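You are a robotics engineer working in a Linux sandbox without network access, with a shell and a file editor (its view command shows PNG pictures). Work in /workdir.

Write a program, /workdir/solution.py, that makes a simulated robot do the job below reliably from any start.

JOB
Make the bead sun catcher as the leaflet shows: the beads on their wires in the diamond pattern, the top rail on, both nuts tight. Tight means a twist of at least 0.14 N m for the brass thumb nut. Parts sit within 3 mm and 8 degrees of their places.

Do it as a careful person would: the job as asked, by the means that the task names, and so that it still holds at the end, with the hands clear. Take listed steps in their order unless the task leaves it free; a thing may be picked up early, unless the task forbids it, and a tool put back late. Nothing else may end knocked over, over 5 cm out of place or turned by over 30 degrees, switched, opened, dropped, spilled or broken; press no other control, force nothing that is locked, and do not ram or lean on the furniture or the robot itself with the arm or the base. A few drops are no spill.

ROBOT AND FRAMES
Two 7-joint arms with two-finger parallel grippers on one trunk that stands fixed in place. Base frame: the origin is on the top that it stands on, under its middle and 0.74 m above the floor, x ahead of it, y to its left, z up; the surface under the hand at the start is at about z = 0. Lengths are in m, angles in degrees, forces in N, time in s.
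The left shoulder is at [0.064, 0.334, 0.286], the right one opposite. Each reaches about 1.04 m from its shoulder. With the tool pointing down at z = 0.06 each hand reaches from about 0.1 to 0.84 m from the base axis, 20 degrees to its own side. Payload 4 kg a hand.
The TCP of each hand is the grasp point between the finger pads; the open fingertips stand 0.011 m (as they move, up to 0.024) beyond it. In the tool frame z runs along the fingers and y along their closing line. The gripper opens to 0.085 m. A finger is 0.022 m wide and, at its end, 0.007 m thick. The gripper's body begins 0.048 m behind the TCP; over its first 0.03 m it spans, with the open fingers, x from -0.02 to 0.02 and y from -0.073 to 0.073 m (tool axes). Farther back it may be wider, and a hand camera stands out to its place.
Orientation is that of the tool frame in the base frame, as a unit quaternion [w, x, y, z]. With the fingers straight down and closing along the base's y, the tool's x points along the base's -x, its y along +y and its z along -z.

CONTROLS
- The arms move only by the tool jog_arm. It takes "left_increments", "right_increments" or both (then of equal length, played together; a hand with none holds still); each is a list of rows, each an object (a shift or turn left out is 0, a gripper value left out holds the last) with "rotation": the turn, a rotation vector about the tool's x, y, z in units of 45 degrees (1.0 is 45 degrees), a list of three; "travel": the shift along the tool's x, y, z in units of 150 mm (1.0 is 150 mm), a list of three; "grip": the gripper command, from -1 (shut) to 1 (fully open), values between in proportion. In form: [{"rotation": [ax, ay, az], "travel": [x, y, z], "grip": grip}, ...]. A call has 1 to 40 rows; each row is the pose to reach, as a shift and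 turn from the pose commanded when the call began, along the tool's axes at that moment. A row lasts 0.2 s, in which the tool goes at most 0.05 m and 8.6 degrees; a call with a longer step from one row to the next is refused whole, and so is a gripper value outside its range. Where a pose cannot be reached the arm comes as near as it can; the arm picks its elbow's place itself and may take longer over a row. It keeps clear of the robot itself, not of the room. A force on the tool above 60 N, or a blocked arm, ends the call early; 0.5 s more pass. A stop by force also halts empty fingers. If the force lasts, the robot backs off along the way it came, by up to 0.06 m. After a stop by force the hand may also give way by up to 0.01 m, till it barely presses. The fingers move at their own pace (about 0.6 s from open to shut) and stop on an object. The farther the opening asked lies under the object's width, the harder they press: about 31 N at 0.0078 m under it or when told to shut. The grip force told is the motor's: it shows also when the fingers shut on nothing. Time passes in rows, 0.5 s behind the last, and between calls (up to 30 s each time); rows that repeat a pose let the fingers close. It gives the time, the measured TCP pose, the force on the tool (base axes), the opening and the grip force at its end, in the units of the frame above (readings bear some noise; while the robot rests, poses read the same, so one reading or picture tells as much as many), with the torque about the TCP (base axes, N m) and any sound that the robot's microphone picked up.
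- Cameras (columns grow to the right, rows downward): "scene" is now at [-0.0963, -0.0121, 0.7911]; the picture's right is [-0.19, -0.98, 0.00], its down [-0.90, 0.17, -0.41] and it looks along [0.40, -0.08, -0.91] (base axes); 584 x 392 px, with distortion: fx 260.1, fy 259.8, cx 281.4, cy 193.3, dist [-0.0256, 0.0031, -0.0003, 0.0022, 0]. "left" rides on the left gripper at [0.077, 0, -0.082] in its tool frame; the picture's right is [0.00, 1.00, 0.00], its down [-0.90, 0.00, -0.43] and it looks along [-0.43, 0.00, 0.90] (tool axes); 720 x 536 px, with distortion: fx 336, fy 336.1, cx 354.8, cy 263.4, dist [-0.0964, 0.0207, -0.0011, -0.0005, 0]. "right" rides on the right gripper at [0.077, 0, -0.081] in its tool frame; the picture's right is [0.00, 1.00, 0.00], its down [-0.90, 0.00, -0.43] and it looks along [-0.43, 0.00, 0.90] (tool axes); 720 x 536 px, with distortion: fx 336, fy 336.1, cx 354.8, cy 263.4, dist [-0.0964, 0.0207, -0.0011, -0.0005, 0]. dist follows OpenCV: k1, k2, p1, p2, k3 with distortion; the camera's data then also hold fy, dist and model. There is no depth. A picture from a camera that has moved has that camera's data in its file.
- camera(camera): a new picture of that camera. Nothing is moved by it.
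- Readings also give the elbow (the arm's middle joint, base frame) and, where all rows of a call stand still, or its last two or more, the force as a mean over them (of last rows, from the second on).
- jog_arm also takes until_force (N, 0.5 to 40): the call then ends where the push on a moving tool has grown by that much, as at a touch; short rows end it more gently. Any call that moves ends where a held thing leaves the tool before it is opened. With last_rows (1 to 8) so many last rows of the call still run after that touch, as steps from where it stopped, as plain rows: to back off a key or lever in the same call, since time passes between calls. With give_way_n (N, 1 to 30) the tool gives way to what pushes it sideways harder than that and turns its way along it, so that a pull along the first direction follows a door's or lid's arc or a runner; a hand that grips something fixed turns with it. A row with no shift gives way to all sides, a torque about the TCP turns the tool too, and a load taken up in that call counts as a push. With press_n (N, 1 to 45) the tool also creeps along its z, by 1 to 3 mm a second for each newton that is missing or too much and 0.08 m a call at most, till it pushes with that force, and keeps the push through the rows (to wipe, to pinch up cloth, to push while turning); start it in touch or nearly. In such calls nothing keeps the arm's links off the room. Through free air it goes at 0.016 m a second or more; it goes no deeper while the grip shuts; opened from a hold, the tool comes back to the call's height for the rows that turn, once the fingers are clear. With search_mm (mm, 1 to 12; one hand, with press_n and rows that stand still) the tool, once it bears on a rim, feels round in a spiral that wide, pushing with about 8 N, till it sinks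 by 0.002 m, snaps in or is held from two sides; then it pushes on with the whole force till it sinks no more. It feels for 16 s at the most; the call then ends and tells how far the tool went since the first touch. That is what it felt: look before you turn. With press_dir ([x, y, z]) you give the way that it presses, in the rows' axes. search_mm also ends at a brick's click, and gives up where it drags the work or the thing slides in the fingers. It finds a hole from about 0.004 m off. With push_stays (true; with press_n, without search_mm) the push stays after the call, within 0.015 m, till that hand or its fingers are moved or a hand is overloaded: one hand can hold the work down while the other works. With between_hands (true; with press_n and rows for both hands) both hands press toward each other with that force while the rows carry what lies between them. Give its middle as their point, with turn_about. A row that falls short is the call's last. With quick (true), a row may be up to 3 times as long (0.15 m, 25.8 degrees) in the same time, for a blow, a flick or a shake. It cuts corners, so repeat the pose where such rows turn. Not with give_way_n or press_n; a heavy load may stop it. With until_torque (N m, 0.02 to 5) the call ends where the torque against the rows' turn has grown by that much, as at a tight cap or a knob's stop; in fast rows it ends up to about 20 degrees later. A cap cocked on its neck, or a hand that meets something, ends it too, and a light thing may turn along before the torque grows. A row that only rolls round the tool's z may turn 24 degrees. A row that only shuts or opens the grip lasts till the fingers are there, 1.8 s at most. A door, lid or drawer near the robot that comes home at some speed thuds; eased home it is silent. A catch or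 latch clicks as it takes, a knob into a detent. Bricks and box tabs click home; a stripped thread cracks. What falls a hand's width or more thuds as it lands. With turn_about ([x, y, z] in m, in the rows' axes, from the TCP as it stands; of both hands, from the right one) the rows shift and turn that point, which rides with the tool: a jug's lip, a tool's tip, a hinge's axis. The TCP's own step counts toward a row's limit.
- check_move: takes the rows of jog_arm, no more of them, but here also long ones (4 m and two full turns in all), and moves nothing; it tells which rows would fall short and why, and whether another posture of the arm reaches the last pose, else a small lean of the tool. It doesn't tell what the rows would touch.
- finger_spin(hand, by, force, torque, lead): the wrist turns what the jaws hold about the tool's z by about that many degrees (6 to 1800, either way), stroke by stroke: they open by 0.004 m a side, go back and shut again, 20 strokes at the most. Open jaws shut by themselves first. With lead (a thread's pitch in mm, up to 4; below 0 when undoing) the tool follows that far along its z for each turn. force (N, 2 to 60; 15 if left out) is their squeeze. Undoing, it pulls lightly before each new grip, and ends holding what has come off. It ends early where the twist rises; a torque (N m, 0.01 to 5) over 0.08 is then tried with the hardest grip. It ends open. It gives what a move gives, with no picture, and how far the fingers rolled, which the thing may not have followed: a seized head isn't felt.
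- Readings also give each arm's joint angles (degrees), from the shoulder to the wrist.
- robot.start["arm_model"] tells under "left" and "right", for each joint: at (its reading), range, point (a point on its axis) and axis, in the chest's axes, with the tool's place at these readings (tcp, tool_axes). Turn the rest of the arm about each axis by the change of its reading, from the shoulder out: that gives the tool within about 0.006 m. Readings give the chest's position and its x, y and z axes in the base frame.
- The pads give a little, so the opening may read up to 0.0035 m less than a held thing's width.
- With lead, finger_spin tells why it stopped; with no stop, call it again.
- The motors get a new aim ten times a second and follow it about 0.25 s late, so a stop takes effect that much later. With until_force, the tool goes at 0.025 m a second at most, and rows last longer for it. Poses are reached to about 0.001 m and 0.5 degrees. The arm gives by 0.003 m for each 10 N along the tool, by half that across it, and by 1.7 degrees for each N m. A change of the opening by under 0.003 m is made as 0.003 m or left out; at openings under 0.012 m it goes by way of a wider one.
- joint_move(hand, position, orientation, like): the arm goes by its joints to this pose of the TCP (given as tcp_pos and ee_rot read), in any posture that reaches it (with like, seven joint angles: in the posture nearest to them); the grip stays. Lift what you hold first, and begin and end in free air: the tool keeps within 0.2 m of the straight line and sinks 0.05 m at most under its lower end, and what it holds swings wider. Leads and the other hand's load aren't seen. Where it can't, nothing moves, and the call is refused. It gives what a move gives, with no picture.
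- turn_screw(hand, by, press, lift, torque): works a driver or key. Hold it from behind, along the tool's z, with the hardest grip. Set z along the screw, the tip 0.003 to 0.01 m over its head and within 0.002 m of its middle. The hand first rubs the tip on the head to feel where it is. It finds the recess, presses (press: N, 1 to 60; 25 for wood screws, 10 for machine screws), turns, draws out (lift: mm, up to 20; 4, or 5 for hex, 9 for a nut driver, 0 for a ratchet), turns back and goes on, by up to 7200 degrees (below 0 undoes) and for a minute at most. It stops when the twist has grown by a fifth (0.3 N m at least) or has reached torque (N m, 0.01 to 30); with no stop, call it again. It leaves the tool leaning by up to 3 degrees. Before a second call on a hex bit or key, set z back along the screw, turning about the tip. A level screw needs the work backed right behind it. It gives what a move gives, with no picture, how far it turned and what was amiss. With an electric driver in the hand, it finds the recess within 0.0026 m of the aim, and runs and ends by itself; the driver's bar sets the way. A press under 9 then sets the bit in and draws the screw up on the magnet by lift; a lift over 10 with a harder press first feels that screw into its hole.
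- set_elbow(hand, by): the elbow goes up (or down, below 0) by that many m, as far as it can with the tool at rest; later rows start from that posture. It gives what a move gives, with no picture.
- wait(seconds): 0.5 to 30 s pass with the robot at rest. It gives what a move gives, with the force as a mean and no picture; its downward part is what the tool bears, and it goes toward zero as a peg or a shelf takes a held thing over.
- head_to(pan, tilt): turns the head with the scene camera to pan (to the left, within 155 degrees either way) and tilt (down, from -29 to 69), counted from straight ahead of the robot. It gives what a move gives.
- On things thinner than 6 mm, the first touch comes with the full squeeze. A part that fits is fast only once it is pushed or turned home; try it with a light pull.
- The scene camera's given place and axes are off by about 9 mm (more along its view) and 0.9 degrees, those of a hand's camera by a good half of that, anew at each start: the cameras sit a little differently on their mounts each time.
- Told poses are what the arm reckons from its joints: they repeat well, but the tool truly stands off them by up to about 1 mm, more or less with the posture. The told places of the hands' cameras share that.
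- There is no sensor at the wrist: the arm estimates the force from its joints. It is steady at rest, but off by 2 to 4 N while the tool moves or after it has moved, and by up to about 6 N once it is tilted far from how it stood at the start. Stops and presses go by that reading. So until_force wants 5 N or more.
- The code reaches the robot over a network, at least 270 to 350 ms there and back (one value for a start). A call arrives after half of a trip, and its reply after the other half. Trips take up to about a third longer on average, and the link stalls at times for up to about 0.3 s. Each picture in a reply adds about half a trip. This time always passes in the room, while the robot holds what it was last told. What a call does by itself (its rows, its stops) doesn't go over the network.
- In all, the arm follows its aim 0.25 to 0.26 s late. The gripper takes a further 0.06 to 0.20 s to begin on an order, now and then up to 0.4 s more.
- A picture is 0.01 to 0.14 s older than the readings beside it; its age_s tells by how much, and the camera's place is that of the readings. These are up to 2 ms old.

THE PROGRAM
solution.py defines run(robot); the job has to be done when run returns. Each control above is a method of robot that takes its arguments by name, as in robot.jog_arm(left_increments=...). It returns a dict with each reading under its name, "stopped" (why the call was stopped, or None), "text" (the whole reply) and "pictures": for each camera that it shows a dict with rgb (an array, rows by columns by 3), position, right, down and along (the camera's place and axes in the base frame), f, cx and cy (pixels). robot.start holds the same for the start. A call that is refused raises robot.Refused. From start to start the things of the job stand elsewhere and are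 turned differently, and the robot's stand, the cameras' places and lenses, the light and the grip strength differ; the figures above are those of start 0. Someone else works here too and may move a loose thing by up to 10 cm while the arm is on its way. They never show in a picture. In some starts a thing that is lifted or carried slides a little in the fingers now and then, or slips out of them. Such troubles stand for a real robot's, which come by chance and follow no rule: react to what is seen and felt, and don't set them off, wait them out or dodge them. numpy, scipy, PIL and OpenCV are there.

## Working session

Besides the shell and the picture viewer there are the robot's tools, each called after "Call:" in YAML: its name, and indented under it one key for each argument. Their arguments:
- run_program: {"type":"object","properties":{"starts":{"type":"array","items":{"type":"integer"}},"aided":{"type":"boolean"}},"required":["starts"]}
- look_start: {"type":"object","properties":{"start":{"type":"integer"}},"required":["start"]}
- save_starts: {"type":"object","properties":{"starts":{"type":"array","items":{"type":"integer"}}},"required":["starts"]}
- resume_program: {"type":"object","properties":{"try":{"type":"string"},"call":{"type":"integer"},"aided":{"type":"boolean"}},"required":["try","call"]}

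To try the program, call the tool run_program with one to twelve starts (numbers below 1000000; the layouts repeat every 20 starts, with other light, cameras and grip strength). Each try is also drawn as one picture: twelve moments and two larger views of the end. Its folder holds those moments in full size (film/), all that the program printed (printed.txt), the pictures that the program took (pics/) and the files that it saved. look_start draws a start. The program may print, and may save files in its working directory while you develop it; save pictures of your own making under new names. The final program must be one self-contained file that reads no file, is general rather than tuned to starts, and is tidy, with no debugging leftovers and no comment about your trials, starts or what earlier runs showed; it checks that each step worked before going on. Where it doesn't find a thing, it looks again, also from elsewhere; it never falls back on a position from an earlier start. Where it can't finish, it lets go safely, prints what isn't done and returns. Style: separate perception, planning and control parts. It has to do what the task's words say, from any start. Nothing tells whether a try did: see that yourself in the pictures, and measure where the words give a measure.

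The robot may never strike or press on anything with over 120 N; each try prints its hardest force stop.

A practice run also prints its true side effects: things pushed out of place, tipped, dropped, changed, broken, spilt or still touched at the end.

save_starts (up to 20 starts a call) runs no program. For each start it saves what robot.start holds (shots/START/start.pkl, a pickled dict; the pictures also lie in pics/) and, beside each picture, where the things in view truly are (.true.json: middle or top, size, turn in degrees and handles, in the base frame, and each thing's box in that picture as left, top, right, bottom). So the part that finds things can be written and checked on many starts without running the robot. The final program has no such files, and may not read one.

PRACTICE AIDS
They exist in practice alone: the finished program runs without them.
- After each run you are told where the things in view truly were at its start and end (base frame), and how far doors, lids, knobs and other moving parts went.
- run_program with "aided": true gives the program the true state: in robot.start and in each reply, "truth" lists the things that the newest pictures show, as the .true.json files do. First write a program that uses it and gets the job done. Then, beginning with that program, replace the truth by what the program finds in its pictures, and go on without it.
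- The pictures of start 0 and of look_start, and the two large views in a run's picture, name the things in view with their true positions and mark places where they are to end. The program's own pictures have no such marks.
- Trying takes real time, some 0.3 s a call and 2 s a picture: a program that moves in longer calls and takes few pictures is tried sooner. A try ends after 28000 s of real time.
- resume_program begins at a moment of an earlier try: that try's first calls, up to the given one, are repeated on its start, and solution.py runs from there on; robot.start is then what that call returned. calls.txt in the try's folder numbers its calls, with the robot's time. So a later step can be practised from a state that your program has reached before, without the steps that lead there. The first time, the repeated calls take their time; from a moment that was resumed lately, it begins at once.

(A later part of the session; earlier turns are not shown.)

```bash
cd /workdir && cat dev/detect.py
```

```text
from percep import *  # dev

# ======================================================================================
# Perception: finding things
# ======================================================================================

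BEAD_COLOURS = ("red", "blue", "white", "yellow", "green", "orange")


def fill_holes(mask, largest):
    count, labels, stats, _ = cv2.connectedComponentsWithStats(1 - mask, connectivity=4)
    return mask | (stats[:, cv2.CC_STAT_AREA] < largest)[labels]


def patches(view, tone):
    return fill_holes(cv2.morphologyEx(view.masks[tone], cv2.MORPH_CLOSE, disc(4 if tone == "brown" else 1)), 900)


def spots(view, mask, least, most):
    """Pixels at the middle of the mask's patches that are between two radii (m) thick."""
    depth = cv2.GaussianBlur(cv2.distanceTransform(mask, cv2.DIST_L2, 5), (0, 0), 1.0)
    rows, columns = np.nonzero((depth >= cv2.dilate(depth, disc(5))) & (depth > 2.5))
    if not len(rows):
        return []
    uv, thick = np.c_[columns, rows].astype(float), depth[rows, columns] + 0.5
    ground = view.ground(0.018, uv)
    radius = thick / view.scale(ground)
    good = in_work_area(ground) & (radius > least) & (radius < most)
    kept = []
    for k in sorted(np.flatnonzero(good), key=lambda k: -thick[k]):
        if all(np.linalg.norm(uv[k] - uv[j]) > 1.3 * thick[j] for j in kept):
            kept.append(k)
    return list(uv[kept])


def fill(part, view, others=()):
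    """The shares of the part's outline that are in view, and of that, that show the part's colour."""
    points = part.pose(part.shape.skin[::max(1, len(part.shape.skin) // 150)] * 0.75)
    seen = view.sees(points, [other for other in others if other is not part])
    if not seen.any():
        return 0.0, 0.0
    return seen.mean(), sample(view.masks[part.tone], view.project(points[seen]), cv2.INTER_NEAREST).mean()


def bead_sightings(view):
    """(colour, pixel of the middle) of the beads that plainly stand upright in the view."""
    sightings = []
    for colour in BEAD_COLOURS:
        for uv in spots(view, patches(view, Part(BEAD, colour, None).tone), 0.006, 0.016):
            bead = Part(BEAD, colour, Pose(view.ground(0.018, uv[None])[0]))
            bead = fit(bead, [view], (0.02, 0.02, 0.01), (1, 1, 1), reach=6)
            shown, coloured = fill(bead, view)
            if bead.score > 0.55 and shown > 0.95 and coloured > 0.6:
                sightings.append((colour, view.project(bead.pose.p)))
    return sightings


def calibrate(views):
    """Find how the cameras sit on the hands, from beads that show in several views; False if too few do."""
    cameras = list({id(view.camera): view.camera for view in views}.values())
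    seen = [(k, colour, uv) for k, view in enumerate(views) for colour, uv in bead_sightings(view)]
    if len(seen) < 10:
        return False
    view_of = np.array([k for k, _, _ in seen])
    colours = np.array([colour for _, colour, _ in seen])
    rays = np.array([unit(views[k].camera.directions(uv[None])[0]) for k, _, uv in seen])

    def sight_lines(x):
        for camera, error in zip(cameras, x.reshape(-1, 6)):
            camera.mount = CAMERA_MOUNT @ Pose(error[:3] * 0.005, turn(error[3:], 0.5))
        poses = [view.pose for view in views]
        eyes, turns = np.array([pose.p for pose in poses]), np.array([pose.R for pose in poses])
        return eyes[view_of], np.einsum("nij,nj->ni", turns[view_of], rays)

    def on_level(eyes, ways, z):
        return (eyes + ways * ((z - eyes[:, 2]) / ways[:, 2])[:, None])[:, :2]

    levels = (BEAD_HEIGHT / 2, MAT_TOP + BEAD_HEIGHT / 2)
    first, second = np.nonzero((colours[:, None] == colours) & (view_of[:, None] < view_of))

    def gaps(x):
        eyes, ways = sight_lines(x)
        places = np.array([on_level(eyes, ways, z) for z in levels])
        return places[:, first] - places[:, second]

    x = np.zeros(6 * len(cameras))
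    for gate in (0.03, 0.018, 0.01, 0.005, 0.003):
        sizes = np.linalg.norm(gaps(x), axis=2)
        pairs = np.flatnonzero(sizes.min(0) < gate)
        floor = sizes.argmin(0)[pairs] if gate < 0.015 else np.ones(len(pairs), int)
        x = least_squares(lambda x: np.r_[gaps(x)[floor, pairs].ravel() / (gate / 3), x], x, loss="soft_l1").x
    return (np.linalg.norm(gaps(x), axis=2).min(0) < 0.003).sum() >= 20


CELL = 0.002
GRID = np.stack(np.meshgrid(np.arange(*WORK_AREA[0], CELL), np.arange(*WORK_AREA[1], CELL), indexing="ij"), -1)


def from_above(views, z, layer, others=()):
    """A layer of each view laid on the level z of the work area; NaN where the view doesn't show it."""
    points = np.dstack([GRID, np.full(GRID.shape[:2], z)])
    maps = []
    for view in views:
        clear = view.clear_of(others)
        uv = view.project(points)
        steep = unit(view.pose.p - points)[..., 2] > 0.55
        seen = view.inside(uv) & steep & (sample(clear, uv, cv2.INTER_NEAREST) > 0)
        maps.append(np.where(seen, sample(layer(view).astype(np.float32), uv), np.nan))
    return np.array(maps)


def mean_seen(maps):
    return np.nansum(maps, 0) / np.maximum(np.isfinite(maps).sum(0), 1)


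def rectangles(evidence, pattern, extent, yaws, count=1, within=True):
    """The best places (score, pose) of a pattern(along, across) in a map, apart from each other."""
    steps = np.arange(-round(extent / CELL), round(extent / CELL) + 1) * CELL
    offsets = np.stack(np.meshgrid(steps, steps, indexing="ij"), -1)
    scores = []
    for yaw in yaws:
        kernel = pattern(offsets @ level(yaw)[:2], offsets @ level(yaw + 90)[:2]).astype(np.float32)
        scores.append(cv2.filter2D(evidence.astype(np.float32), -1, kernel / kernel.clip(0).sum(),
                                   borderType=cv2.BORDER_CONSTANT))
    best, turned = np.where(within, np.max(scores, 0), -1), np.argmax(scores, 0)
    found = []
    for _ in range(count):
        cell = np.unravel_index(best.argmax(), best.shape)
        found.append((best[cell], Pose(np.r_[GRID[cell], 0], turn(UP, yaws[turned[cell]]))))
        best[np.linalg.norm(GRID - GRID[cell], axis=2) < 0.04] = -1
    return found


def plank(shape):
    """The pattern of a shape's first body: wood inside, none around."""
    length, width = shape.bodies[0].points.max(0)[:2]

    def pattern(a, b):
        within = (np.abs(a) < length) & (np.abs(b) < width)
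        return within - 1.0 * (~within & (np.abs(a) < length + 0.03) & (np.abs(b) < width + 0.012))
    return pattern


def wood_map(views, z, others):
    return mean_seen(2 * from_above(views, z, lambda view: view.masks["wood"], others) - 1)


def find_mat(views):
    """The mat, by its thin pale border."""
    length, width = MAT.bodies[0].points.max(0)[:2] - 0.001
    ridges = mean_seen(from_above(
        views, MAT_TOP, lambda view: np.clip(cv2.morphologyEx(view.light, cv2.MORPH_TOPHAT, disc(3)) / 0.3, 0, 1)))
    border = lambda a, b: np.exp(-0.5 * (np.maximum(np.abs(a) - length, np.abs(b) - width) / 0.0025) ** 2)
    (score, pose), = rectangles(ridges, border, 0.35, np.arange(80, 100.1, 0.5))
    return Part(MAT, "plain", pose.shifted(MAT_TOP * UP), score)


def find_base(views, others=()):
    top = MAT_TOP + BASE_HEIGHT
    (_, pose), = rectangles(wood_map(views, top, others), plank(BASE), 0.16, np.arange(0, 180, 3))
    base = Part(BASE, "wood", pose.shifted(top * UP))
    base = fit(base, views, (0.02, 0.02, 0.0005), (0.1, 0.1, 5), others, reach=12)
    return fit(base, views, (0.02, 0.02, 0.002), (1, 1, 5), others)


def slid_away(base, views, others):
    """Whether the base's wood shows better at another place than where it is believed to be."""
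    evidence, yaws = wood_map(views, base.pose.p[2], others), [heading(base.pose.R[:, 0])]
    (best, pose), = rectangles(evidence, plank(BASE), 0.16, yaws)
    here = rectangles(evidence, plank(BASE), 0.16, yaws, within=np.linalg.norm(GRID - base.pose.p[:2], axis=2) < 0.012)[0][0]
    note("slid", best, here, (pose.p - base.pose.p)[:2] * 1000)  # dev
    return best > here + 0.06


def find_rail(views, mat, others):
    rails = []
    for top in (RAIL_HEIGHT, MAT_TOP + REST_HEIGHT + RAIL_HEIGHT):
        for score, pose in rectangles(wood_map(views, top, others), plank(RAIL), 0.15, np.arange(0, 180, 3), 3):
            if score > 0.2 and belongs_here(mat, pose.p):
                rail = Part(RAIL, "wood", pose.shifted((top - RAIL_HEIGHT / 2) * UP))
                rail = fit(rail, views, (0.02, 0.02, 0.01), (2, 6, 6), others, reach=12, axes=pose.R)
                rails.append(fit(rail, views, (0.02, 0.02, 0.01), (6, 6, 6), others, reach=6))
    return [rested(rail, views, others) for rail in best_first(rails)[:1] if rail.score > 0.5]


def find_leaflet(views, mat):
    """The leaflet, by the pale margin along its foot beyond the mat."""
    shade = mean_seen(from_above(views, 0.0, lambda view: np.log(view.light + 0.05)))
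    past = -mat.pose.inverse()(np.dstack([GRID, np.zeros(GRID.shape[:2])]))[..., 1] - MAT.points[:, 1].max()
    evidence = np.clip(shade - np.median(shade[(past > 0.005) & (past < 0.02)]), -0.1, 0.35) * (past > 0.005)
    length = LEAFLET.points[:, 0].max()
    margin = lambda a, b: (np.abs(a) < length + 0.02) * (np.abs(b) < 0.012) * np.where((b < 0) & (np.abs(a) < length), 1, -1)
    (score, pose), = rectangles(evidence, margin, 0.25, np.arange(70, 110.1, 1))
    return Part(LEAFLET, "white", pose, score)


def floor_at(mat, points):
    local = mat.pose.inverse()(points)
    return np.where((np.abs(local[..., :2]) < MAT.points.max(0)[:2]).all(-1), MAT_TOP, 0.0)


def beyond_mat(mat, point):
    return (np.abs(mat.pose.inverse()(point)[:2]) - MAT.points.max(0)[:2]).max()


def belongs_here(mat, point):
    """Whether a place is near enough to the mat for a part of this kit."""
    return beyond_mat(mat, point) < 0.18


def resting_ways(shape):
    """(axis, height of the middle) of the ways in which a small part can rest on a level top."""
    if shape is BEAD:
        return [(UP, BEAD_HEIGHT / 2)] + [(level(yaw), 0.012) for yaw in range(0, 180, 30)]
    lying = [(level(yaw) + rise * UP, height) for yaw in range(0, 360, 40) for rise, height in ((0, 0.011), (0.55, 0.01))]
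    return [(UP, NUT_HEIGHT / 2), (-UP, NUT_HEIGHT / 2)] + lying


def settle(part, views, others, reach, rise=0.004):
    """Fit a part that rests on something; rise is how unsure its height is."""
    if abs(part.pose.axis[2]) > 0.96 and part.shape is not RAIL:
        upright = along(part.pose.p, np.sign(part.pose.axis[2]) * UP)
        return fit(part.at(upright), views, (0.02, 0.02, rise), (0.3, 0.3, 0.01), others, reach)
    return fit(part, views, (0.02, 0.02, rise), (6, 6, 6), others, reach)


def resting_pose(part):
    """The part's pose put right onto the table or the mat; None if it doesn't seem to rest there."""
    pose = part.pose
    if abs(pose.axis[2]) > 0.997 and abs(pose.R[2, 0]) < 0.021:
        pose = Pose(pose.p, turn(np.degrees(np.cross(pose.axis, np.sign(pose.axis[2]) * UP))) @ pose.R)
    elif part.shape is RAIL:
        return None
    foot = pose(part.shape.points)[:, 2].min()
    gap = foot - MAT_TOP * (foot > MAT_TOP / 2)
    return pose.shifted(-gap * UP) if abs(gap) < 0.004 else None


def rested(part, views, others):
    """The part fitted anew at the height of what it rests on, which is surer than a height from pictures."""
    pose = resting_pose(part)
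    if not pose:
        return part
    return part.at(fit(part.at(pose), views, (0.01, 0.01, 1e-5), (0.01, 0.01, 2), others, reach=3).pose, part.score)


def best_first(parts):
    return sorted(parts, key=lambda part: -part.score)


def small_part_guesses(view, mat, colour, uv, others):
    """The beads or nuts that a round patch might be, each fitted to the view."""
    def at_pixel(uv, height):
        return view.ground(floor_at(mat, view.ground(0.018, uv[None])[0]) + height, uv[None])[0]

    middles = [at_pixel(uv, BEAD_HEIGHT / 2)] + [at_pixel(uv, BEAD_HEIGHT) - BEAD_HEIGHT / 2 * UP] * (colour == "white")
    reach = int(np.clip(0.003 * view.scale(middles[0]), 4, 9))
    round_one = best_first(settle(Part(BEAD, colour, Pose(p)), [view], others, reach, 0.002) for p in middles)[0]
    if round_one.score < 0.2:
        return []
    kinds = [(BEAD, colour, view.project(round_one.pose.p))] + [(NUT, "gold", uv)] * (colour == "yellow")
    return [settle(Part(shape, paint, along(at_pixel(pixel, height), axis)), [view], others, reach, 0.002)
            for shape, paint, pixel in kinds for axis, height in resting_ways(shape)]


def spacer_guesses(view, mat, pixels, others):
    """The standing, leaning or lying spacers that a long patch might be, each fitted to the view."""
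    flat = view.ground(0.011, pixels)
    way = np.linalg.svd(flat - flat.mean(0), full_matrices=False)[2][0]
    order = np.argsort(flat @ way)
    if np.ptp(flat @ way) > 0.25:
        return []
    poses = []
    for end, inward in ((order[:len(order) // 6 + 1], way), (order[-len(order) // 6:], -way)):
        floor = floor_at(mat, flat[end].mean(0))
        foot = view.ground(floor + 0.008, pixels[end]).mean(0) - 0.004 * inward
        to_eye = view.pose.p - foot
        upward = unit(to_eye - (to_eye @ inward) * inward)
        for rise in np.radians([0, 25, 50, 75]):
            axis = np.cos(rise) * inward + np.sin(rise) * upward
            poses.append(along(foot + SPACER_HEIGHT / 2 * axis, axis))
        poses.append(along(view.ground(floor + 0.004, pixels[end]).mean(0) + (SPACER_HEIGHT / 2 - 0.004) * UP, UP))
    rough = best_first(settle(Part(SPACER, "brown", pose), [view], others, 12) for pose in poses)
    return [settle(spacer, [view], others, 5) for spacer in rough[:6]]


def agreement(part, views, others):
    """How much of the part's colour shows where it should (1 is enough), and in how many views it should."""
    shares = np.array([fill(part, view, others) for view in views])
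    weights = shares[:, 0] * (shares[:, 0] > 0.5)
    enough = 0.22 if part.colour == "white" else 0.5
    return weights @ shares[:, 1] / max(weights.sum(), 1e-6) / enough, weights.sum()


def shows(part, view, others):
    """Whether a fitted part's edges and its colour together tell that it is there."""
    return part.score > 0.26 and part.score + 0.2 * agreement(part, [view], others)[0] > 0.44


def discover(views, mat, known):
    """The beads, spacers and nuts in the views that aren't among the known parts."""
    found = []

    def consider(guesses):
        guesses = best_first(part for part in guesses if part.score > 0.25)
        guesses = best_first(part for shape in (BEAD, SPACER, NUT) for part in [g for g in guesses if g.shape is shape][:3])
        if len(views) > 1:
            guesses = [settle(part, views, known + found, 9) if part.shape is SPACER else part for part in guesses]
            guesses = best_first(settle(part, views, known + found, 5) for part in guesses)
        for part in guesses[:1]:
            apart = all(np.linalg.norm(part.pose.p - other.pose.p) > 0.015 for other in known + found)
            sharp = part.score > (0.48 if len(views) == 1 else 0.36 if part.shape is SPACER else 0.42)
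            if sharp and apart and belongs_here(mat, part.pose.p) and agreement(part, views, known + found)[0] > 1:
                found.append(rested(part, views, known + found))

    for colour in ("red", "blue", "green", "orange", "yellow", "brown", "white"):
        for view in views:
            mask = patches(view, "gold" if colour == "yellow" else colour) & view.clear_of(known + found)
            if colour == "brown":
                mask = cv2.morphologyEx(mask, cv2.MORPH_OPEN, disc(3))
                labels = cv2.connectedComponents(mask)[1]
                for label in {labels[int(v), int(u)] for u, v in spots(view, mask, 0.005, 0.016)}:
                    consider(spacer_guesses(view, mat, np.argwhere(labels == label)[::3, ::-1].astype(float), known + found))
            else:
                for uv in spots(view, mask, 0.0045, 0.016):
                    if belongs_here(mat, view.ground(0.018, uv[None])[0]):
                        consider(small_part_guesses(view, mat, colour, uv, known + found))
    return found


def remeasure(part, view, mat, others):
    """A bead, spacer or nut fitted to a close view; where in doubt, all that it might be are tried."""
    seen = settle(part, [view], others, 8, 0.0005)
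    doubtful = part.tone == "gold" or abs(seen.pose.axis[2]) < 0.96 or seen.score < 0.5
    if part.shape is SPACER or seen.score < 0.2 or not doubtful:
        return seen
    colour = "yellow" if part.shape is NUT else part.colour
    guesses = best_first(small_part_guesses(view, mat, colour, view.project(seen.pose.p), others))
    guesses = best_first(settle(guess, [view], others, 4, 0.0005) for guess in guesses[:4])
    return guesses[0] if guesses and guesses[0].score > seen.score + 0.05 else seen


def remeasure_rail(rail, view, others):
    """The rail fitted to a close view, also as if it had slid by one or two of its holes."""
    guesses = [fit(rail.at(rail.pose.shifted(x * rail.pose.R[:, 0])), [view], (0.005, 0.005, 0.001), (2, 2, 2), others, reach=8)
               for x in WIRES]
    note("rail guesses", [g.score for g in guesses])  # dev
    return max(guesses, key=lambda guess: guess.score - 0.5 * np.linalg.norm(guess.pose.p - rail.pose.p))


def measure_held(part, view):
    """The part between the fingers as the view shows it, or None. It may have slid or swung on the pads."""
    reach = 10 if part.shape is BEAD else 14
    swing = 3 if part.shape is RAIL else 6
    options = dict(shift=(0.004, 0.001, 0.004), tilt=(1, swing, 1), axes=view.tool.R)
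    seen = fit(fit(part, [view], reach=reach, **options), [view], **options)
    if seen.score < 0.5:
        slid = [part.at(Pose(part.pose.p + view.tool.R @ [x, 0, z], turn(view.tool.R[:, 1], angle) @ part.pose.R))
                for x, z, angle in itertools.product((-0.006, 0, 0.006), (-0.006, 0, 0.006), (-15, 0, 15))]
        other = fit(best_first(fit(guess, [view], reach=reach, **options) for guess in slid)[0], [view], **options)
        seen = other if other.score > seen.score + 0.06 else seen
    return seen if seen.score > 0.3 else None


def refine_mounts(views, parts):
    """Adjust the cameras' mounts and the parts' places together, on all their edges."""
    cameras = list({id(view.camera): view.camera for view in views}.values())
    mounts = [camera.mount for camera in cameras]
    for wide in (5, 3, 2):
        sigmas = [np.r_[[0.003] * 3, np.radians([0.4] * 3)]] * len(cameras)
        sigmas += [np.r_[[0.0002] * 3, np.radians([0.04] * 3)]] * len(views)
        gone = [pose_change(mount, camera.mount, mount.R) for mount, camera in zip(mounts, cameras)] + [np.zeros(6)] * len(views)
        for part in parts:
            flat = part.shape is not RAIL and abs(part.pose.axis[2]) > 0.9994 and resting_pose(part)
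            sigmas.append(np.r_[0.02, 0.02, 0.0002, np.radians([0.1, 0.1, 1])] if flat else np.r_[[0.01] * 3, [0.05] * 3])
            gone.append(pose_change(flat or part.pose, part.pose))
        evidence = []
        for (k, view), (j, part) in itertools.product(enumerate(views), enumerate(parts)):
            edges = edge_evidence(part, view, [other for other in parts if other is not part], wide)
            if edges:
                where, likely, own = edges
                pulls, twists = own[:, :3], own[:, 3:] + np.cross(part.pose.p - view.pose.p, own[:, :3])
                jacobian = np.zeros((len(own), len(sigmas), 6), np.float32)
                jacobian[:, cameras.index(view.camera)] = -np.c_[pulls @ view.pose.R, twists @ view.pose.R]
                jacobian[:, len(cameras) + k] = jacobian[:, cameras.index(view.camera)]
                jacobian[:, len(cameras) + len(views) + j] = own
                evidence.append((where, likely * 0.2, jacobian.reshape(len(own), -1)))
        steps = snap_to_edges(evidence, np.diag(np.concatenate(sigmas) ** -2), np.concatenate(gone), wide)[0].reshape(-1, 6)
        for camera, step in zip(cameras, steps):
            camera.mount = camera.mount @ Pose(step[:3], turn(np.degrees(step[3:])))
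        for part, step in zip(parts, steps[-len(parts):]):
            part.pose = stepped(part.pose, step)


def find_clutter(views, mat, known):
    """Cells of the table beside the mat that hold something foreign."""
    coloured = lambda view: 1 - view.masks["plain"]
    cells = mean_seen(from_above(views, 0.01, coloured, known)) > 0.6
    beside = np.abs(mat.pose.inverse()(np.dstack([GRID, np.zeros(GRID.shape[:2])]))[..., 0]) > MAT.points[:, 0].max() + 0.08
    return GRID[cv2.morphologyEx((cells & beside).astype(np.uint8), cv2.MORPH_OPEN, disc(2)) > 0]
```

```bash
cd /workdir && cat dev/world.py dev/ctrl.py
```

```text
from detect import *  # dev

# ======================================================================================
# Perception: what is known of the table
# ======================================================================================


class Slot:
    """A place in the sun catcher: which part belongs there, on which pin, and how high its middle sits."""

    def __init__(self, shape, colour, x, height, pin_length, label):
        self.shape, self.colour, self.label = shape, colour, label
        self.local, self.pin_length = Pose([x, 0, height]), pin_length

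    def takes(self, part):
        return part.shape is self.shape and part.colour == self.colour


def assembly_steps():
    """The leaflet's steps, each a list of slots that may be filled in any order."""
    rail_top = SPACER_HEIGHT + RAIL_HEIGHT
    rows = [[Slot(BEAD, colour, x, (row + 0.5) * BEAD_HEIGHT, WIRE_LENGTH, f"{colour} bead of row {row + 1}, wire {k + 1}")
             for k, (colour, x) in enumerate(zip(colours, WIRES))] for row, colours in enumerate(ROWS)]
    spacers = [Slot(SPACER, "brown", x, SPACER_HEIGHT / 2, POST_LENGTH, f"spacer {k + 1}") for k, x in enumerate(POSTS)]
    rail = [Slot(RAIL, "wood", 0, rail_top - RAIL_HEIGHT / 2, POST_LENGTH, "top rail")]
    nuts = [Slot(NUT, "gold", x, rail_top + NUT_HEIGHT / 2, POST_LENGTH, f"nut {k + 1}") for k, x in enumerate(POSTS)]
    return rows + [spacers, rail, nuts]


def levelled(base_pose):
    return Pose(np.r_[base_pose.p[:2], MAT_TOP + BASE_HEIGHT], turn(UP, heading(base_pose.R[:, 0])))


class World:
    """The mat, the leaflet, the base, the loose parts and the slots that are filled."""

    def __init__(self, views):
        self.filled, self.loose = [], []
        self.mat = find_mat(views)
        self.leaflet = find_leaflet(views, self.mat)
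        self.base, self.base_found_anew = find_base(views, [self.leaflet]), True
        self.loose = find_rail(views, self.mat, self.fixed())
        self.loose += discover(views, self.mat, self.things())
        refine_mounts(views, [self.base] + self.loose)
        self.mat = find_mat(views)
        self.survey(views)
        self.clutter = find_clutter(views, self.mat, self.things())

    def seated(self, slot):
        return Part(slot.shape, slot.colour, self.base.pose @ slot.local)

    def fixed(self):
        return [self.leaflet, self.base] + [self.seated(slot) for slot in self.filled]

    def things(self, but=None):
        return self.fixed() + [part for part in self.loose if part is not but]

    def spare(self, slot):
        return [part for part in self.loose if slot.takes(part)]

    def lookalikes(self, slot):
        """The loose parts of the slot's hue that were taken for something else, from afar."""
        tone = self.seated(slot).tone
        return [part for part in self.loose if part.tone == tone and not slot.takes(part) and not part.close_looks]

    def survey(self, views):
        """Forget the loose parts and find everything anew."""
        self.loose = []
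        if not self.follow_base(views):
            self.refind_base(views)
        self.add_new_parts(views)

    def add_new_parts(self, views):
        known = len(self.loose)  # dev
        if all(part.shape is not RAIL for part in self.things()):
            self.loose += find_rail(views, self.mat, self.things())
        self.loose += discover(views, self.mat, self.things())
        for part in self.loose[known:] * (len(views) == 1): note("new", part.name, part.pose.p, part.pose.axis, part.score)  # dev

    def follow_base(self, views, held=()):
        """Bring the base's place up to date; False if it doesn't show where it was."""
        others = [part for part in self.things() if part is not self.base] + list(held)
        base = fit(self.base.at(levelled(self.base.pose)), views, (0.01, 0.01, 0.0005), (0.1, 0.1, 2), others, reach=9)
        there = base.score > 0.36 and (self.base_found_anew or not slid_away(base, views, others))
        note("base", (base.pose.p - self.base.pose.p) * 1000, heading(base.pose.R[:, 0]) - heading(self.base.pose.R[:, 0]), base.score, there)  # dev
        self.base_found_anew = False
        if there:
            self.base = base
        return there

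    def refind_base(self, views, held=()):
        """Look for the base all over the views; False if it isn't in them."""
        base = find_base(views, [self.leaflet] + list(held))
        if base.pose.R[:, 0] @ self.base.pose.R[:, 0] < 0:
            base = base.at(base.pose @ Pose(R=turn(UP, 180)))
        before, self.base = self.base, base
        self.base_found_anew = self.follow_base(views, held)
        if not self.base_found_anew:
            self.base = before
        return self.base_found_anew

    def review(self, view, but=None):
        """Drop the loose parts that are plainly gone from the view, and add those that are new in it."""
        for part in [part for part in self.loose if part is not but]:
            others = self.things(but=part)
            colour, weight = agreement(part, [view], others)
            if (weight > 0.7 and colour < 0.3 and view.scale(part.pose.p) > 800
                    and fit(part, [view], (0.003, 0.003, 0.001), (1, 1, 1), others).score < 0.25):
                note("gone", part.name, part.pose.p, colour, weight)  # dev
                self.loose.remove(part)
        self.add_new_parts([view])

    def sharpen(self, part, view):
        """Measure a loose part in a close view; if it isn't there, forget it and give False."""
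        others = self.things(but=part)
        seen = remeasure_rail(part, view, others) if part.shape is RAIL else remeasure(part, view, self.mat, others)
        note("sharpen", part.name, part.pose.p, seen.name, seen.pose.p, seen.pose.axis, seen.score, agreement(seen, [view], others))  # dev
        if not shows(seen, view, others):
            self.loose.remove(part)
            return False
        seen = rested(seen, [view], others)
        part.shape, part.colour, part.pose, part.score = seen.shape, seen.colour, seen.pose, seen.score
        part.close_looks += 1
        return True

    def nut_on_post(self, slot, view):
        """The nut on the slot's post, at whatever height, or None."""
        self.follow_base([view], [self.seated(slot)])
        nut = self.seated(slot)
        seen = best_first(fit(nut.at(nut.pose.shifted(rise * UP)), [view], (0.0004, 0.0004, 0.005), (1, 1, 0.1), reach=6)
                          for rise in (0, 0.003, 0.006, 0.009))[0]
        note("nut", (seen.pose.p - nut.pose.p) * 1000, seen.score, view.tool.inverse()(seen.pose.p) * 1000)  # dev
        return seen if seen.score > 0.3 else None

    def shows_seated(self, slot, view):
        """Whether the slot's part shows in the view, down on its seat."""
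        part = self.seated(slot)
        others = [other for other in self.things() if other is not self.base]
        guesses = [fit(part.at(part.pose.shifted(rise * UP)), [view], (0.001, 0.001, 0.005), (1, 1, 0.5), others, reach=5)
                   for rise in (0, 0.007, 0.014)]
        seen = max(guesses, key=lambda guess: guess.score - 4 * abs(guess.pose.p[2] - part.pose.p[2]))
        note("seat", slot.label, (seen.pose.p - part.pose.p) * 1000, seen.score, agreement(seen, [view], others))  # dev
        return shows(seen, view, others) and abs(seen.pose.p[2] - part.pose.p[2]) < 0.007
from plan import *  # dev
import devlog  # dev

# ======================================================================================
# Control
# ======================================================================================


class Link:
    """The robot and its latest readings."""

    def __init__(self, robot):
        self.robot, self.readings = robot, robot.start

    def call(self, control, **arguments):
        """The control's reply; None if the call is refused."""
        try:
            reply = getattr(self.robot, control)(**arguments)
        except self.robot.Refused:
            note("Refused", control, __import__("sys").exc_info()[1])  # dev
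            return None
        if "left_tcp_pos" in reply:
            self.readings = reply
        devlog.call(control, arguments, reply)  # dev
        return reply

    def play(self, paths, opening=None, **guards):
        """Take each hand through its poses (paths of equal length); False if a stop ended that early."""
        done, length = 0, len(next(iter(paths.values())))
        while done < length:
            if done and any(hand.miss(path[done - 1]) > 0.002 for hand, path in paths.items()):
                return False
            count = min(hand.rows_in_one_call(path[done:]) for hand, path in paths.items())
            rows = {f"{hand.name}_increments": hand.rows(path[done:done + count], opening) for hand, path in paths.items()}
            reply = self.call("jog_arm", **rows, **guards)
            if not reply or reply["stopped"]:
                return False
            done += count
        return True


class Hand:
    """One arm with its gripper and its camera."""

    def __init__(self, link, name):
        self.link, self.name = link, name
        self.arm = Arm(link.readings["arm_model"][name], np.array(link.readings["chest position"]))
        self.camera = Camera(link.readings["pictures"][name])
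        self.parked = False

    def reading(self, what):
        return np.array(self.link.readings[f"{self.name}_{what}"])

    @property
    def pose(self):
        return Pose(self.reading("tcp_pos"), Rotation.from_quat(np.roll(self.reading("ee_rot"), -1)).as_matrix())

    @property
    def opening(self):
        return float(self.reading("opening"))

    def effort(self, joints):
        """What it costs to take this hand to the joint angles."""
        return 0.4 * self.parked + np.abs(joints - self.reading("joint angles")).max() / 300

    def look(self):
        picture = self.link.call("camera", camera=self.name)["pictures"][self.name]
        return View(self.camera, picture["rgb"], self.pose, self.opening)

    def rows(self, poses, opening=None):
        back = self.pose.inverse()
        grip = {} if opening is None else {"grip": float(np.clip(2 * opening / MAX_OPENING - 1, -1, 1))}
        return [{"travel": (step.p / 0.15).tolist(), **grip,
                 "rotation": (Rotation.from_matrix(step.R).as_rotvec(degrees=True) / 45).tolist()}
                for step in (back @ pose for pose in poses)]

    def rows_in_one_call(self, poses):
        far = [np.degrees(np.linalg.norm(pose_change(self.pose, pose)[3:])) > 168 for pose in poses[:40]]
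        return far.index(True) if any(far) else len(far)

    def can_follow(self, poses):
        """Whether the arm can take the poses, one after the other."""
        marks = poses[::-(len(poses) // 40 + 1)][::-1]
        reply = self.link.call("check_move", **{f"{self.name}_increments": self.rows(marks)})
        return bool(reply) and f"{self.name} hand would fall short" not in reply

    def follow(self, poses, opening=None, **guards):
        return self.link.play({self: poses}, opening, **guards)

    def go(self, goal, opening=None, stride=STRIDE, **guards):
        """Go straight to the pose; False if a stop ended that early."""
        return self.follow(glide(self.pose, goal, stride=stride) + [goal], opening, **guards)

    def miss(self, goal):
        """How far the tool is from the pose; a turn counts by what it does 0.1 m away."""
        change = pose_change(self.pose, goal)
        return max(np.linalg.norm(change[:3]), 0.1 * np.linalg.norm(change[3:]))

    def settle_at(self, goal, within):
        for _ in range(2):
            if self.miss(goal) > within:
                self.go(goal)
        return self.miss(goal) < 0.0025

    def rise(self, height, opening=None):
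        self.go(self.pose.shifted(height * UP), opening, stride=0.025)

    def grip(self, opening):
        self.link.call("jog_arm", **{f"{self.name}_increments": self.rows([self.pose], opening)})

    @property
    def gripping(self):
        return self.opening > 0.004 and self.reading("gripper_force") > 4

    def spin(self, degrees, **options):
        """Turn what is between the fingers clockwise; True if the twist rose to the torque asked for."""
        reply = self.link.call("finger_spin", hand=self.name, by=degrees, **options)
        return bool(reply) and "rose" in (reply["stopped"] or "")

    def drag(self, shift):
        """Come down on what is just under the fingertips and take it along."""
        self.go(self.pose.shifted(-0.018 * UP), stride=0.002, until_force=5)
        self.go(self.pose.shifted(shift), stride=0.004, press_n=8, press_dir=(-self.pose.R[2]).tolist())

    def swing_to(self, goal):
        """Go to the pose by the joints, into an easy posture; False if that can't be done."""
        posture = self.arm.posture([goal])
        orientation = np.roll(Rotation.from_matrix(goal.R).as_quat(), 1).tolist()
        return bool(posture and self.link.call("joint_move", hand=self.name, position=goal.p.tolist(),
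                                               orientation=orientation, like=posture[1].tolist()))

    def hull(self, opening=None, load=None):
        """Points on the hand and on what it holds, in the tool frame."""
        points = hand_points(round(max(self.opening, opening or 0), 3))[::3]
        return points if load is None else np.vstack([points, load])

    def travel(self, goal, terrain, load=None, opening=None, visit=None):
        """Go to the pose through free air, if from there the arm can also visit another pose and get away upward."""
        points = self.hull(opening, load)
        away = goal.shifted(np.clip(0.22 - goal.p[2], 0, 0.07) * UP)
        onward = (glide(goal, visit) if visit else []) + [goal, away]
        for attempt in range(2):
            for path in routes(self.arm, self.pose, goal, terrain, points):
                if self.can_follow(path + onward):
                    self.parked = False
                    return self.follow(path + [goal], opening) and self.miss(goal) < 0.005
            if attempt or not self.change_posture(goal, terrain, points):
                return False

    def change_posture(self, goal, terrain, points):
        """Go up into free air and there take a posture that suits the pose."""
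        high = self.arm.staging
        self.parked = False
        for _ in range(3):
            for R in (self.pose.R, attitude(attitude_angles(self.pose.R)[0]), high.R):
                for path in routes(self.arm, self.pose, Pose(high.p, R), terrain, points):
                    if self.can_follow(path):
                        return self.follow(path) and (self.swing_to(Pose(high.p, goal.R)) or self.swing_to(high))
            self.ease_wrist(terrain, points)
        return False

    def ease_wrist(self, terrain, points):
        """Get out of a corner of the arm's range: go up as far as it goes, and turn away from the joints' ends."""
        self.rise(0.04)
        path = glide(self.pose, Pose(self.pose.p + 0.02 * UP, self.arm.eased(self.reading("joint angles"))))
        note("EASE", terrain.clear(path, points, 0.004))  # dev
        if terrain.clear(path, points, 0.004):
            self.follow(path)
```

```bash
cd /workdir && cat dev/job.py
```

```text
from ctrl import *  # dev
import harness  # dev

# ======================================================================================
# The job
# ======================================================================================

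# where the hands look from: x, y (to the hand's own side), z, yaw (inward), tilt
SURVEYS = (((0.36, 0.35, 0.22, 90, 0), (0.40, 0.20, 0.24, 0, 0), (0.30, 0.15, 0.21, 0, -15),
            (0.33, 0.20, 0.22, 90, 15), (0.32, 0.15, 0.22, 180, 0)),
           ((0.40, 0.40, 0.19, 45, 0), (0.40, 0.27, 0.19, -20, 0), (0.41, 0.14, 0.20, -10, -10),
            (0.27, 0.14, 0.19, 10, 0), (0.33, 0.24, 0.19, 100, 20), (0.40, 0.22, 0.20, 150, -15)))
# tries (m; toward the camera's side, and across) when a part doesn't find its pin
NUDGES = ((0, 0), (0, 0), (-0.0015, 0), (0.0015, 0), (0, 0.0015), (0, -0.0015), (-0.003, 0), (0.003, 0))
SEATED_TWIST, TIGHT_TWIST, FIRM_TWIST = 0.07, 0.17, 0.22
THREAD_PITCH_MM = 1.25


class Job:
    def __init__(self, robot):
        self.link = Link(robot)
        self.hands = [Hand(self.link, name) for name in ("left", "right")]
        self.steps = assembly_steps()
        self.surveys = 0
        self.world = self.planner = None
        self.tight = []

    # ---- looking around

    def together(self, x, y, z, yaw, tilt):
        """Take the open hands to poses that mirror each other."""
        goals = {hand: Pose([x, hand.arm.side * y, z], attitude(-hand.arm.side * yaw, tilt)) for hand in self.hands}
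        count = max(len(glide(hand.pose, goal)) for hand, goal in goals.items())
        self.link.play({hand: glide(hand.pose, goal, count=count) + [goal] for hand, goal in goals.items()}, MAX_OPENING)

    def tour(self):
        """Views of the whole table; each tour looks from other places than the one before."""
        views = []
        for station in SURVEYS[self.surveys % len(SURVEYS)]:
            self.together(*station)
            views += [hand.look() for hand in self.hands]
        self.surveys += 1
        return views

    def first_look(self):
        """Calibrate the cameras and find the kit; False if its base doesn't show."""
        self.together(0.42, 0.22, 0.3, 180, 0)
        views = []
        for _ in SURVEYS:
            for hand in self.hands:
                hand.go(Pose(hand.arm.staging.p, hand.pose.R))
                hand.swing_to(hand.arm.staging)
            views += self.tour()
            world = calibrate(views) and World(views)
            if world and world.base.score > 0.36:
                self.world, self.planner = world, Planner(world, self.hands)
                note("world", world.base.pose.p, world.base.score, [sum(p.shape is k for p in world.loose) for k in (BEAD, SPACER, NUT, RAIL)])  # dev
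                for p in world.loose: note("   ", p.name, p.pose.p, p.pose.axis[2], p.score)  # dev
                return True
        return False

    def look_again(self):
        for hand in sorted(self.hands, key=lambda hand: hand.parked):
            hand.change_posture(hand.arm.staging, self.planner.terrain(), hand.hull())
        self.world.survey(self.tour())
        self.planner.failed.clear()
        note("survey", [sum(p.shape is k for p in self.world.loose) for k in (BEAD, SPACER, NUT, RAIL)])  # dev
        for p in self.world.loose: note("   ", p.name, p.pose.p, p.pose.axis[2], p.score)  # dev

    def look_over(self, hand, point, yaws=(90, 45, 135, 0)):
        """Look down on a place from high enough to see what lies around it."""
        for yaw in yaws:
            goal = Pose([np.clip(point[0], 0.25, 0.42), point[1], 0.19], attitude(-hand.arm.side * yaw))
            if hand.arm.posture([goal]) and hand.travel(goal, self.planner.terrain(), opening=0.05):
                break
        return hand.look()

    def look_closely(self, hand, point):
        """Look at the place that the hand has just risen from."""
        if abs(hand.pose.axis[2]) < 0.9:
            hand.travel(self.planner.viewpoint(hand, point, hand.pose.R), self.planner.terrain())
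        return hand.look()

    def find_base_again(self, move):
        """Look from higher up for a base that isn't where it was."""
        hand = move.hand
        hand.rise(max(0, 0.24 - hand.pose.p[2]))
        for offset in (0, 0.07, -0.07):
            hand.go(Pose([0.34, self.world.base.pose.p[1] + offset, 0.27], attitude(attitude_angles(hand.pose.R)[0])))
            if self.world.refind_base([hand.look()], [move.carried()]):
                return

    def make_way(self, hand=None):
        """Park all hands but this one."""
        for other in self.hands:
            if other is not hand and not other.parked:
                other.parked = other.travel(other.arm.parking, self.planner.terrain())

    # ---- taking a part up

    def approach(self, move):
        """Go over the move's part and measure it from there; False if it isn't there or can't be reached."""
        hand = move.hand
        self.make_way(hand)
        if not hand.travel(hover_over(move.grasp), self.planner.terrain(), opening=move.opening, visit=move.grasp):
            self.planner.failed.append((hand, move.grasp))
            return False
        view = hand.look()
        there = self.world.sharpen(move.part, view)
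        self.world.review(view, but=move.part)
        return there

    def pick(self, move):
        """Take up the move's part from where the hand hovers; False if the fingers don't get it."""
        hand, hover = move.hand, hover_over(move.grasp)
        hand.go(hover_over(move.grasp, 0.04), move.opening)
        if hand.go(move.grasp, until_force=8) and hand.settle_at(move.grasp, 0.0013):
            hand.grip(SHUT)
            if -0.0065 < hand.opening - move.width < 0.004:
                move.held = hand.pose.inverse() @ move.part.pose
                move.held.p[1] = 0
                self.world.loose.remove(move.part)
                hand.go(hover, stride=0.02)
                return True
            hand.grip(move.opening)
        note("PICK FAILED", hand.miss(move.grasp))  # dev
        hand.go(hover, stride=0.02)
        self.planner.failed.append((hand, move.grasp))
        self.find_part_again(move.part, hand.look())
        return False

    def find_part_again(self, part, view):
        self.world.sharpen(part, view)
        self.world.review(view, but=part)

    def drag_clear(self, move):
        """Drag a part that can't be gripped where it lies."""
        hand, part, before = move.hand, move.part, move.part.pose.p
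        note("DRAG", part.name, before, hand.name, attitude_angles(move.grasp.R), move.release.p - move.grasp.p)  # dev
        if self.approach(move):
            hand.go(move.grasp.shifted(part.pose.p - before + 0.012 * UP), until_force=8)
            hand.drag(move.release.p - move.grasp.p)
            part.pose = part.pose.shifted((hand.pose.p - move.grasp.p) * [1, 1, 0])
            hand.rise(HOVER)
            self.find_part_again(part, self.look_over(hand, part.pose.p))

    # ---- letting go of it

    def carry(self, move, hover):
        if move.hand.travel(hover, self.planner.terrain(), move.held(move.part.shape.skin), visit=move.release):
            return True
        if move.hand.gripping:
            self.planner.failed.append((move.hand, move.release))
        return False

    def aim(self, move):
        """Measure the held part and the base in one view and correct the move; False if it has to be planned anew."""
        hand, world, planned = move.hand, self.world, move.release
        view = hand.look()
        seen = measure_held(move.carried(), view)
        note("held", seen and ((hand.pose.inverse()(seen.pose.p) - move.held.p) * 1000, angle_between(seen.pose.axis, move.carried().pose.axis), seen.score))  # dev
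        if seen:
            move.held = hand.pose.inverse() @ seen.pose
        if not world.follow_base([view], [move.carried()]):
            self.find_base_again(move)
            return False
        R = squared_up(move.part.shape, planned.R, move.held, world.base.pose)
        lowest = self.planner.lowest_release(move, move.slot, R, self.planner.terrain())
        if not (lowest and fit_for_pin(move.part.shape, move.held) and alike(planned, lowest[0])):
            return False
        move.release = lowest[0]
        return True

    def lower_on_pin(self, move, nudge):
        """Lower the held part over its pin, feeling for a touch; False if it didn't go on."""
        hand = move.hand
        shift = turn(UP, attitude_angles(move.release.R)[0]) @ [*nudge, 0]
        entry = entry_pose(move.slot, self.world.base.pose, move.held, move.release.R, 0.004).shifted(shift)
        release = move.release.shifted(shift)
        hand.go(entry)
        hand.settle_at(entry, 0.0009)
        inside = entry.shifted(-min(0.01, entry.p[2] - release.p[2]) * UP)
        hand.follow(glide(hand.pose, inside, stride=0.0018) + glide(inside, release, stride=0.02), until_force=6)
        sunk = entry.p[2] - hand.pose.p[2] - 0.004
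        note("lowered", sunk, hand.pose.p[2] - release.p[2])  # dev
        return sunk > THREADED_DEPTH[move.part.shape] - 0.0045

    def put_on_pin(self, move):
        """Thread the held part on its pin and let go of it; False if it didn't come to that."""
        hand, slot = move.hand, move.slot
        aside = 0.03 * move.release.R[:, 1] * (slot.shape is RAIL)
        hover = entry_pose(slot, self.world.base.pose, move.held, move.release.R, PIN_HOVER).shifted(aside)
        if not self.carry(move, hover):
            return False
        for nudge in NUDGES:
            if not (hand.gripping and self.aim(move)):
                return False
            if self.lower_on_pin(move, nudge) or not hand.gripping:
                break
            hand.rise(hover.p[2] - hand.pose.p[2])
            hand.go(hover)
        else:
            self.planner.failed.append((hand, move.release))
            return False
        if slot.shape is NUT:
            self.screw_down(hand, slot)
        else:
            hand.grip(move.width + LET_GO)
        hand.rise(max(hover.p[2] - hand.pose.p[2], 0.02))
        self.check_seat(hand, slot)
        return True

    def check_seat(self, hand, slot):
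        """See whether the slot's part sits in its place, if need be from several sides."""
        world = self.world
        for yaws in (None, (90, 45, 135), (0, 180, 45)):
            part = world.seated(slot)
            view = self.look_over(hand, part.pose.p, yaws) if yaws else self.look_closely(hand, part.pose.p)
            base_seen = world.follow_base([view], [part]) or yaws and world.refind_base([view])
            if base_seen and world.shows_seated(slot, view):
                world.filled.append(slot)
                return
        note("NOT SEATED", slot.label)  # dev
        world.review(view)

    def put_down(self, move):
        """Set the held part on the mat; False if it didn't come to that."""
        hand, part, held = move.hand, move.part, move.held
        if not self.carry(move, move.release.shifted(HOVER * UP)):
            return False
        seen = measure_held(move.carried(), hand.look())
        if seen:
            move.held = hand.pose.inverse() @ seen.pose
            note("held", (move.held.p - held.p) * 1000, angle_between(held.axis, move.held.axis), seen.score)  # dev
            if angle_between(held.axis, move.held.axis) > 8 or np.linalg.norm(held.p - move.held.p) > 0.004:
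                return False
        hand.go(move.release.shifted(0.012 * UP))
        hand.go(move.release, stride=0.002, until_force=6)
        part.pose, part.close_looks = move.carried().pose, 0
        hand.grip(move.width + 0.012)
        hand.rise(HOVER)
        self.world.loose.append(part)
        self.find_part_again(part, self.look_closely(hand, part.pose.p))
        return True

    def put_back(self, move):
        """Return the held part to where it was, or else lower it onto whatever is below."""
        hand = move.hand
        back = hand.travel(hover_over(move.grasp), self.planner.terrain(), move.held(move.part.shape.skin))
        hand.go(move.grasp if back else hand.pose.shifted(-hand.pose.p[2] * UP), until_force=6)
        hand.grip(move.opening)
        hand.rise(HOVER)
        self.planner.failed.append((hand, move.grasp))

    def screw_down(self, hand, slot):
        """Spin the nut down its post and tighten it. One that binds on the way is undone by a turn."""
        unseen = 0
        for _ in range(10):
            stiff = hand.spin(1080, torque=SEATED_TWIST, lead=THREAD_PITCH_MM)
            height = self.regrip_nut(hand, slot)
            note("spun", stiff, height)  # dev
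            unseen += height is None
            if stiff and height is not None and height > 0.004:
                hand.spin(-360, lead=-THREAD_PITCH_MM)
            elif stiff or unseen > 3:
                break
        if stiff and any(hand.spin(200, torque=TIGHT_TWIST, force=60) for _ in range(3)):
            self.tight.append(slot)
            hand.spin(120, torque=FIRM_TWIST, force=60)
        if hand.gripping:
            hand.grip(WIDTHS[NUT] + LET_GO)

    def regrip_nut(self, hand, slot):
        """Centre the open fingers on the nut. Gives how far it still is above its seat, or None if it doesn't show."""
        nut = self.world.nut_on_post(slot, hand.look())
        if not nut:
            return None
        height = nut.pose.p[2] - self.world.seated(slot).pose.p[2]
        tips = nut.pose.p[2] - np.clip(height, 0, 0.003) - 0.004
        hand.go(Pose([*nut.pose.p[:2], tips + fingertip(WIDTHS[NUT])], attitude(attitude_angles(hand.pose.R)[0])))
        return height

    # ---- the leaflet's steps

    def carry_out(self, move, slot):
        """Take the move's part to its slot, or to the mat if it has to be gripped anew."""
        hand, part = move.hand, move.part
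        note("MOVE", slot.label, hand.name, part.pose.p, attitude_angles(move.grasp.R), attitude_angles(move.release.R), bool(move.slot), move.cost)  # dev
        if not (self.approach(move) and slot.takes(part)):
            return
        move = self.planner.revised(move, slot)
        if not move: note("REVISE failed")  # dev
        if not (move and self.pick(move)):
            return
        for attempt in range(8):
            if not hand.gripping or attempt and not self.planner.choose_ending(move, slot if attempt < 5 else None):
                break
            if attempt: note("REPLAN", attitude_angles(move.release.R), bool(move.slot))  # dev
            if self.put_on_pin(move) if move.slot else self.put_down(move):
                return
        note("PUT BACK" if hand.gripping else "LOST", hand.pose.p)  # dev
        if hand.gripping:
            self.put_back(move)
        if np.linalg.norm((hand.pose.p - self.world.seated(slot).pose.p)[:2]) < 0.05:
            self.check_seat(hand, slot)
        else:
            self.world.review(self.look_over(hand, hand.pose.p))

    def fill_one(self, slots):
        """Work on the first slot for which a part can be gripped; False if there is none."""
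        for slot in slots:
            move = self.planner.best_move(self.world.spare(slot), slot)
            if move:
                self.carry_out(move, slot)
                return True
        return False

    def inspect_one(self, slots):
        """Have a close look at a part that may have been taken for the wrong thing; False if there is none."""
        move = self.planner.best_move([part for slot in slots for part in self.world.lookalikes(slot)], None)
        if move:
            note("INSPECT", move.part.name, move.part.pose.p)  # dev
            self.approach(move)
        return bool(move)

    def drag_one(self, slots):
        move = self.planner.best_drag({part for slot in slots for part in self.world.spare(slot)})
        if move:
            self.drag_clear(move)
        return bool(move)

    def do_step(self, slots):
        """Fill the slots of one step; False if that can't be done."""
        last_survey, drags = self.surveys + 4, 0
        for _ in range(16 + 4 * len(slots)):
            harness.dump(self)  # dev
            waiting = [slot for slot in slots if slot not in self.world.filled]
            if not waiting:
                break
            if self.fill_one(waiting) or self.inspect_one(waiting):
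                continue
            if drags < 2 and self.drag_one(waiting):
                drags += 1
            elif self.surveys < last_survey:
                self.look_again()
                drags = 0
            else:
                break
        return all(slot in self.world.filled for slot in slots)

    def work(self):
        """Do the leaflet's steps in their order, as far as they go."""
        for step in self.steps:
            if not self.do_step(step):
                break
        self.make_way()

    def undone(self):
        filled = self.world.filled if self.world else []
        missing = [f"{slot.label} is not on" for step in self.steps for slot in step if slot not in filled]
        return missing + [f"{slot.label} is not tight" for slot in filled if slot.shape is NUT and slot not in self.tight]


def run(robot):
    job = Job(robot)
    if job.first_look():
        job.work()
    else:
        print("The kit's base was not found.")
    undone = job.undone()
    print("Not done: " + "; ".join(undone) + "." if undone else "The sun catcher is made and both nuts are tight.")
```

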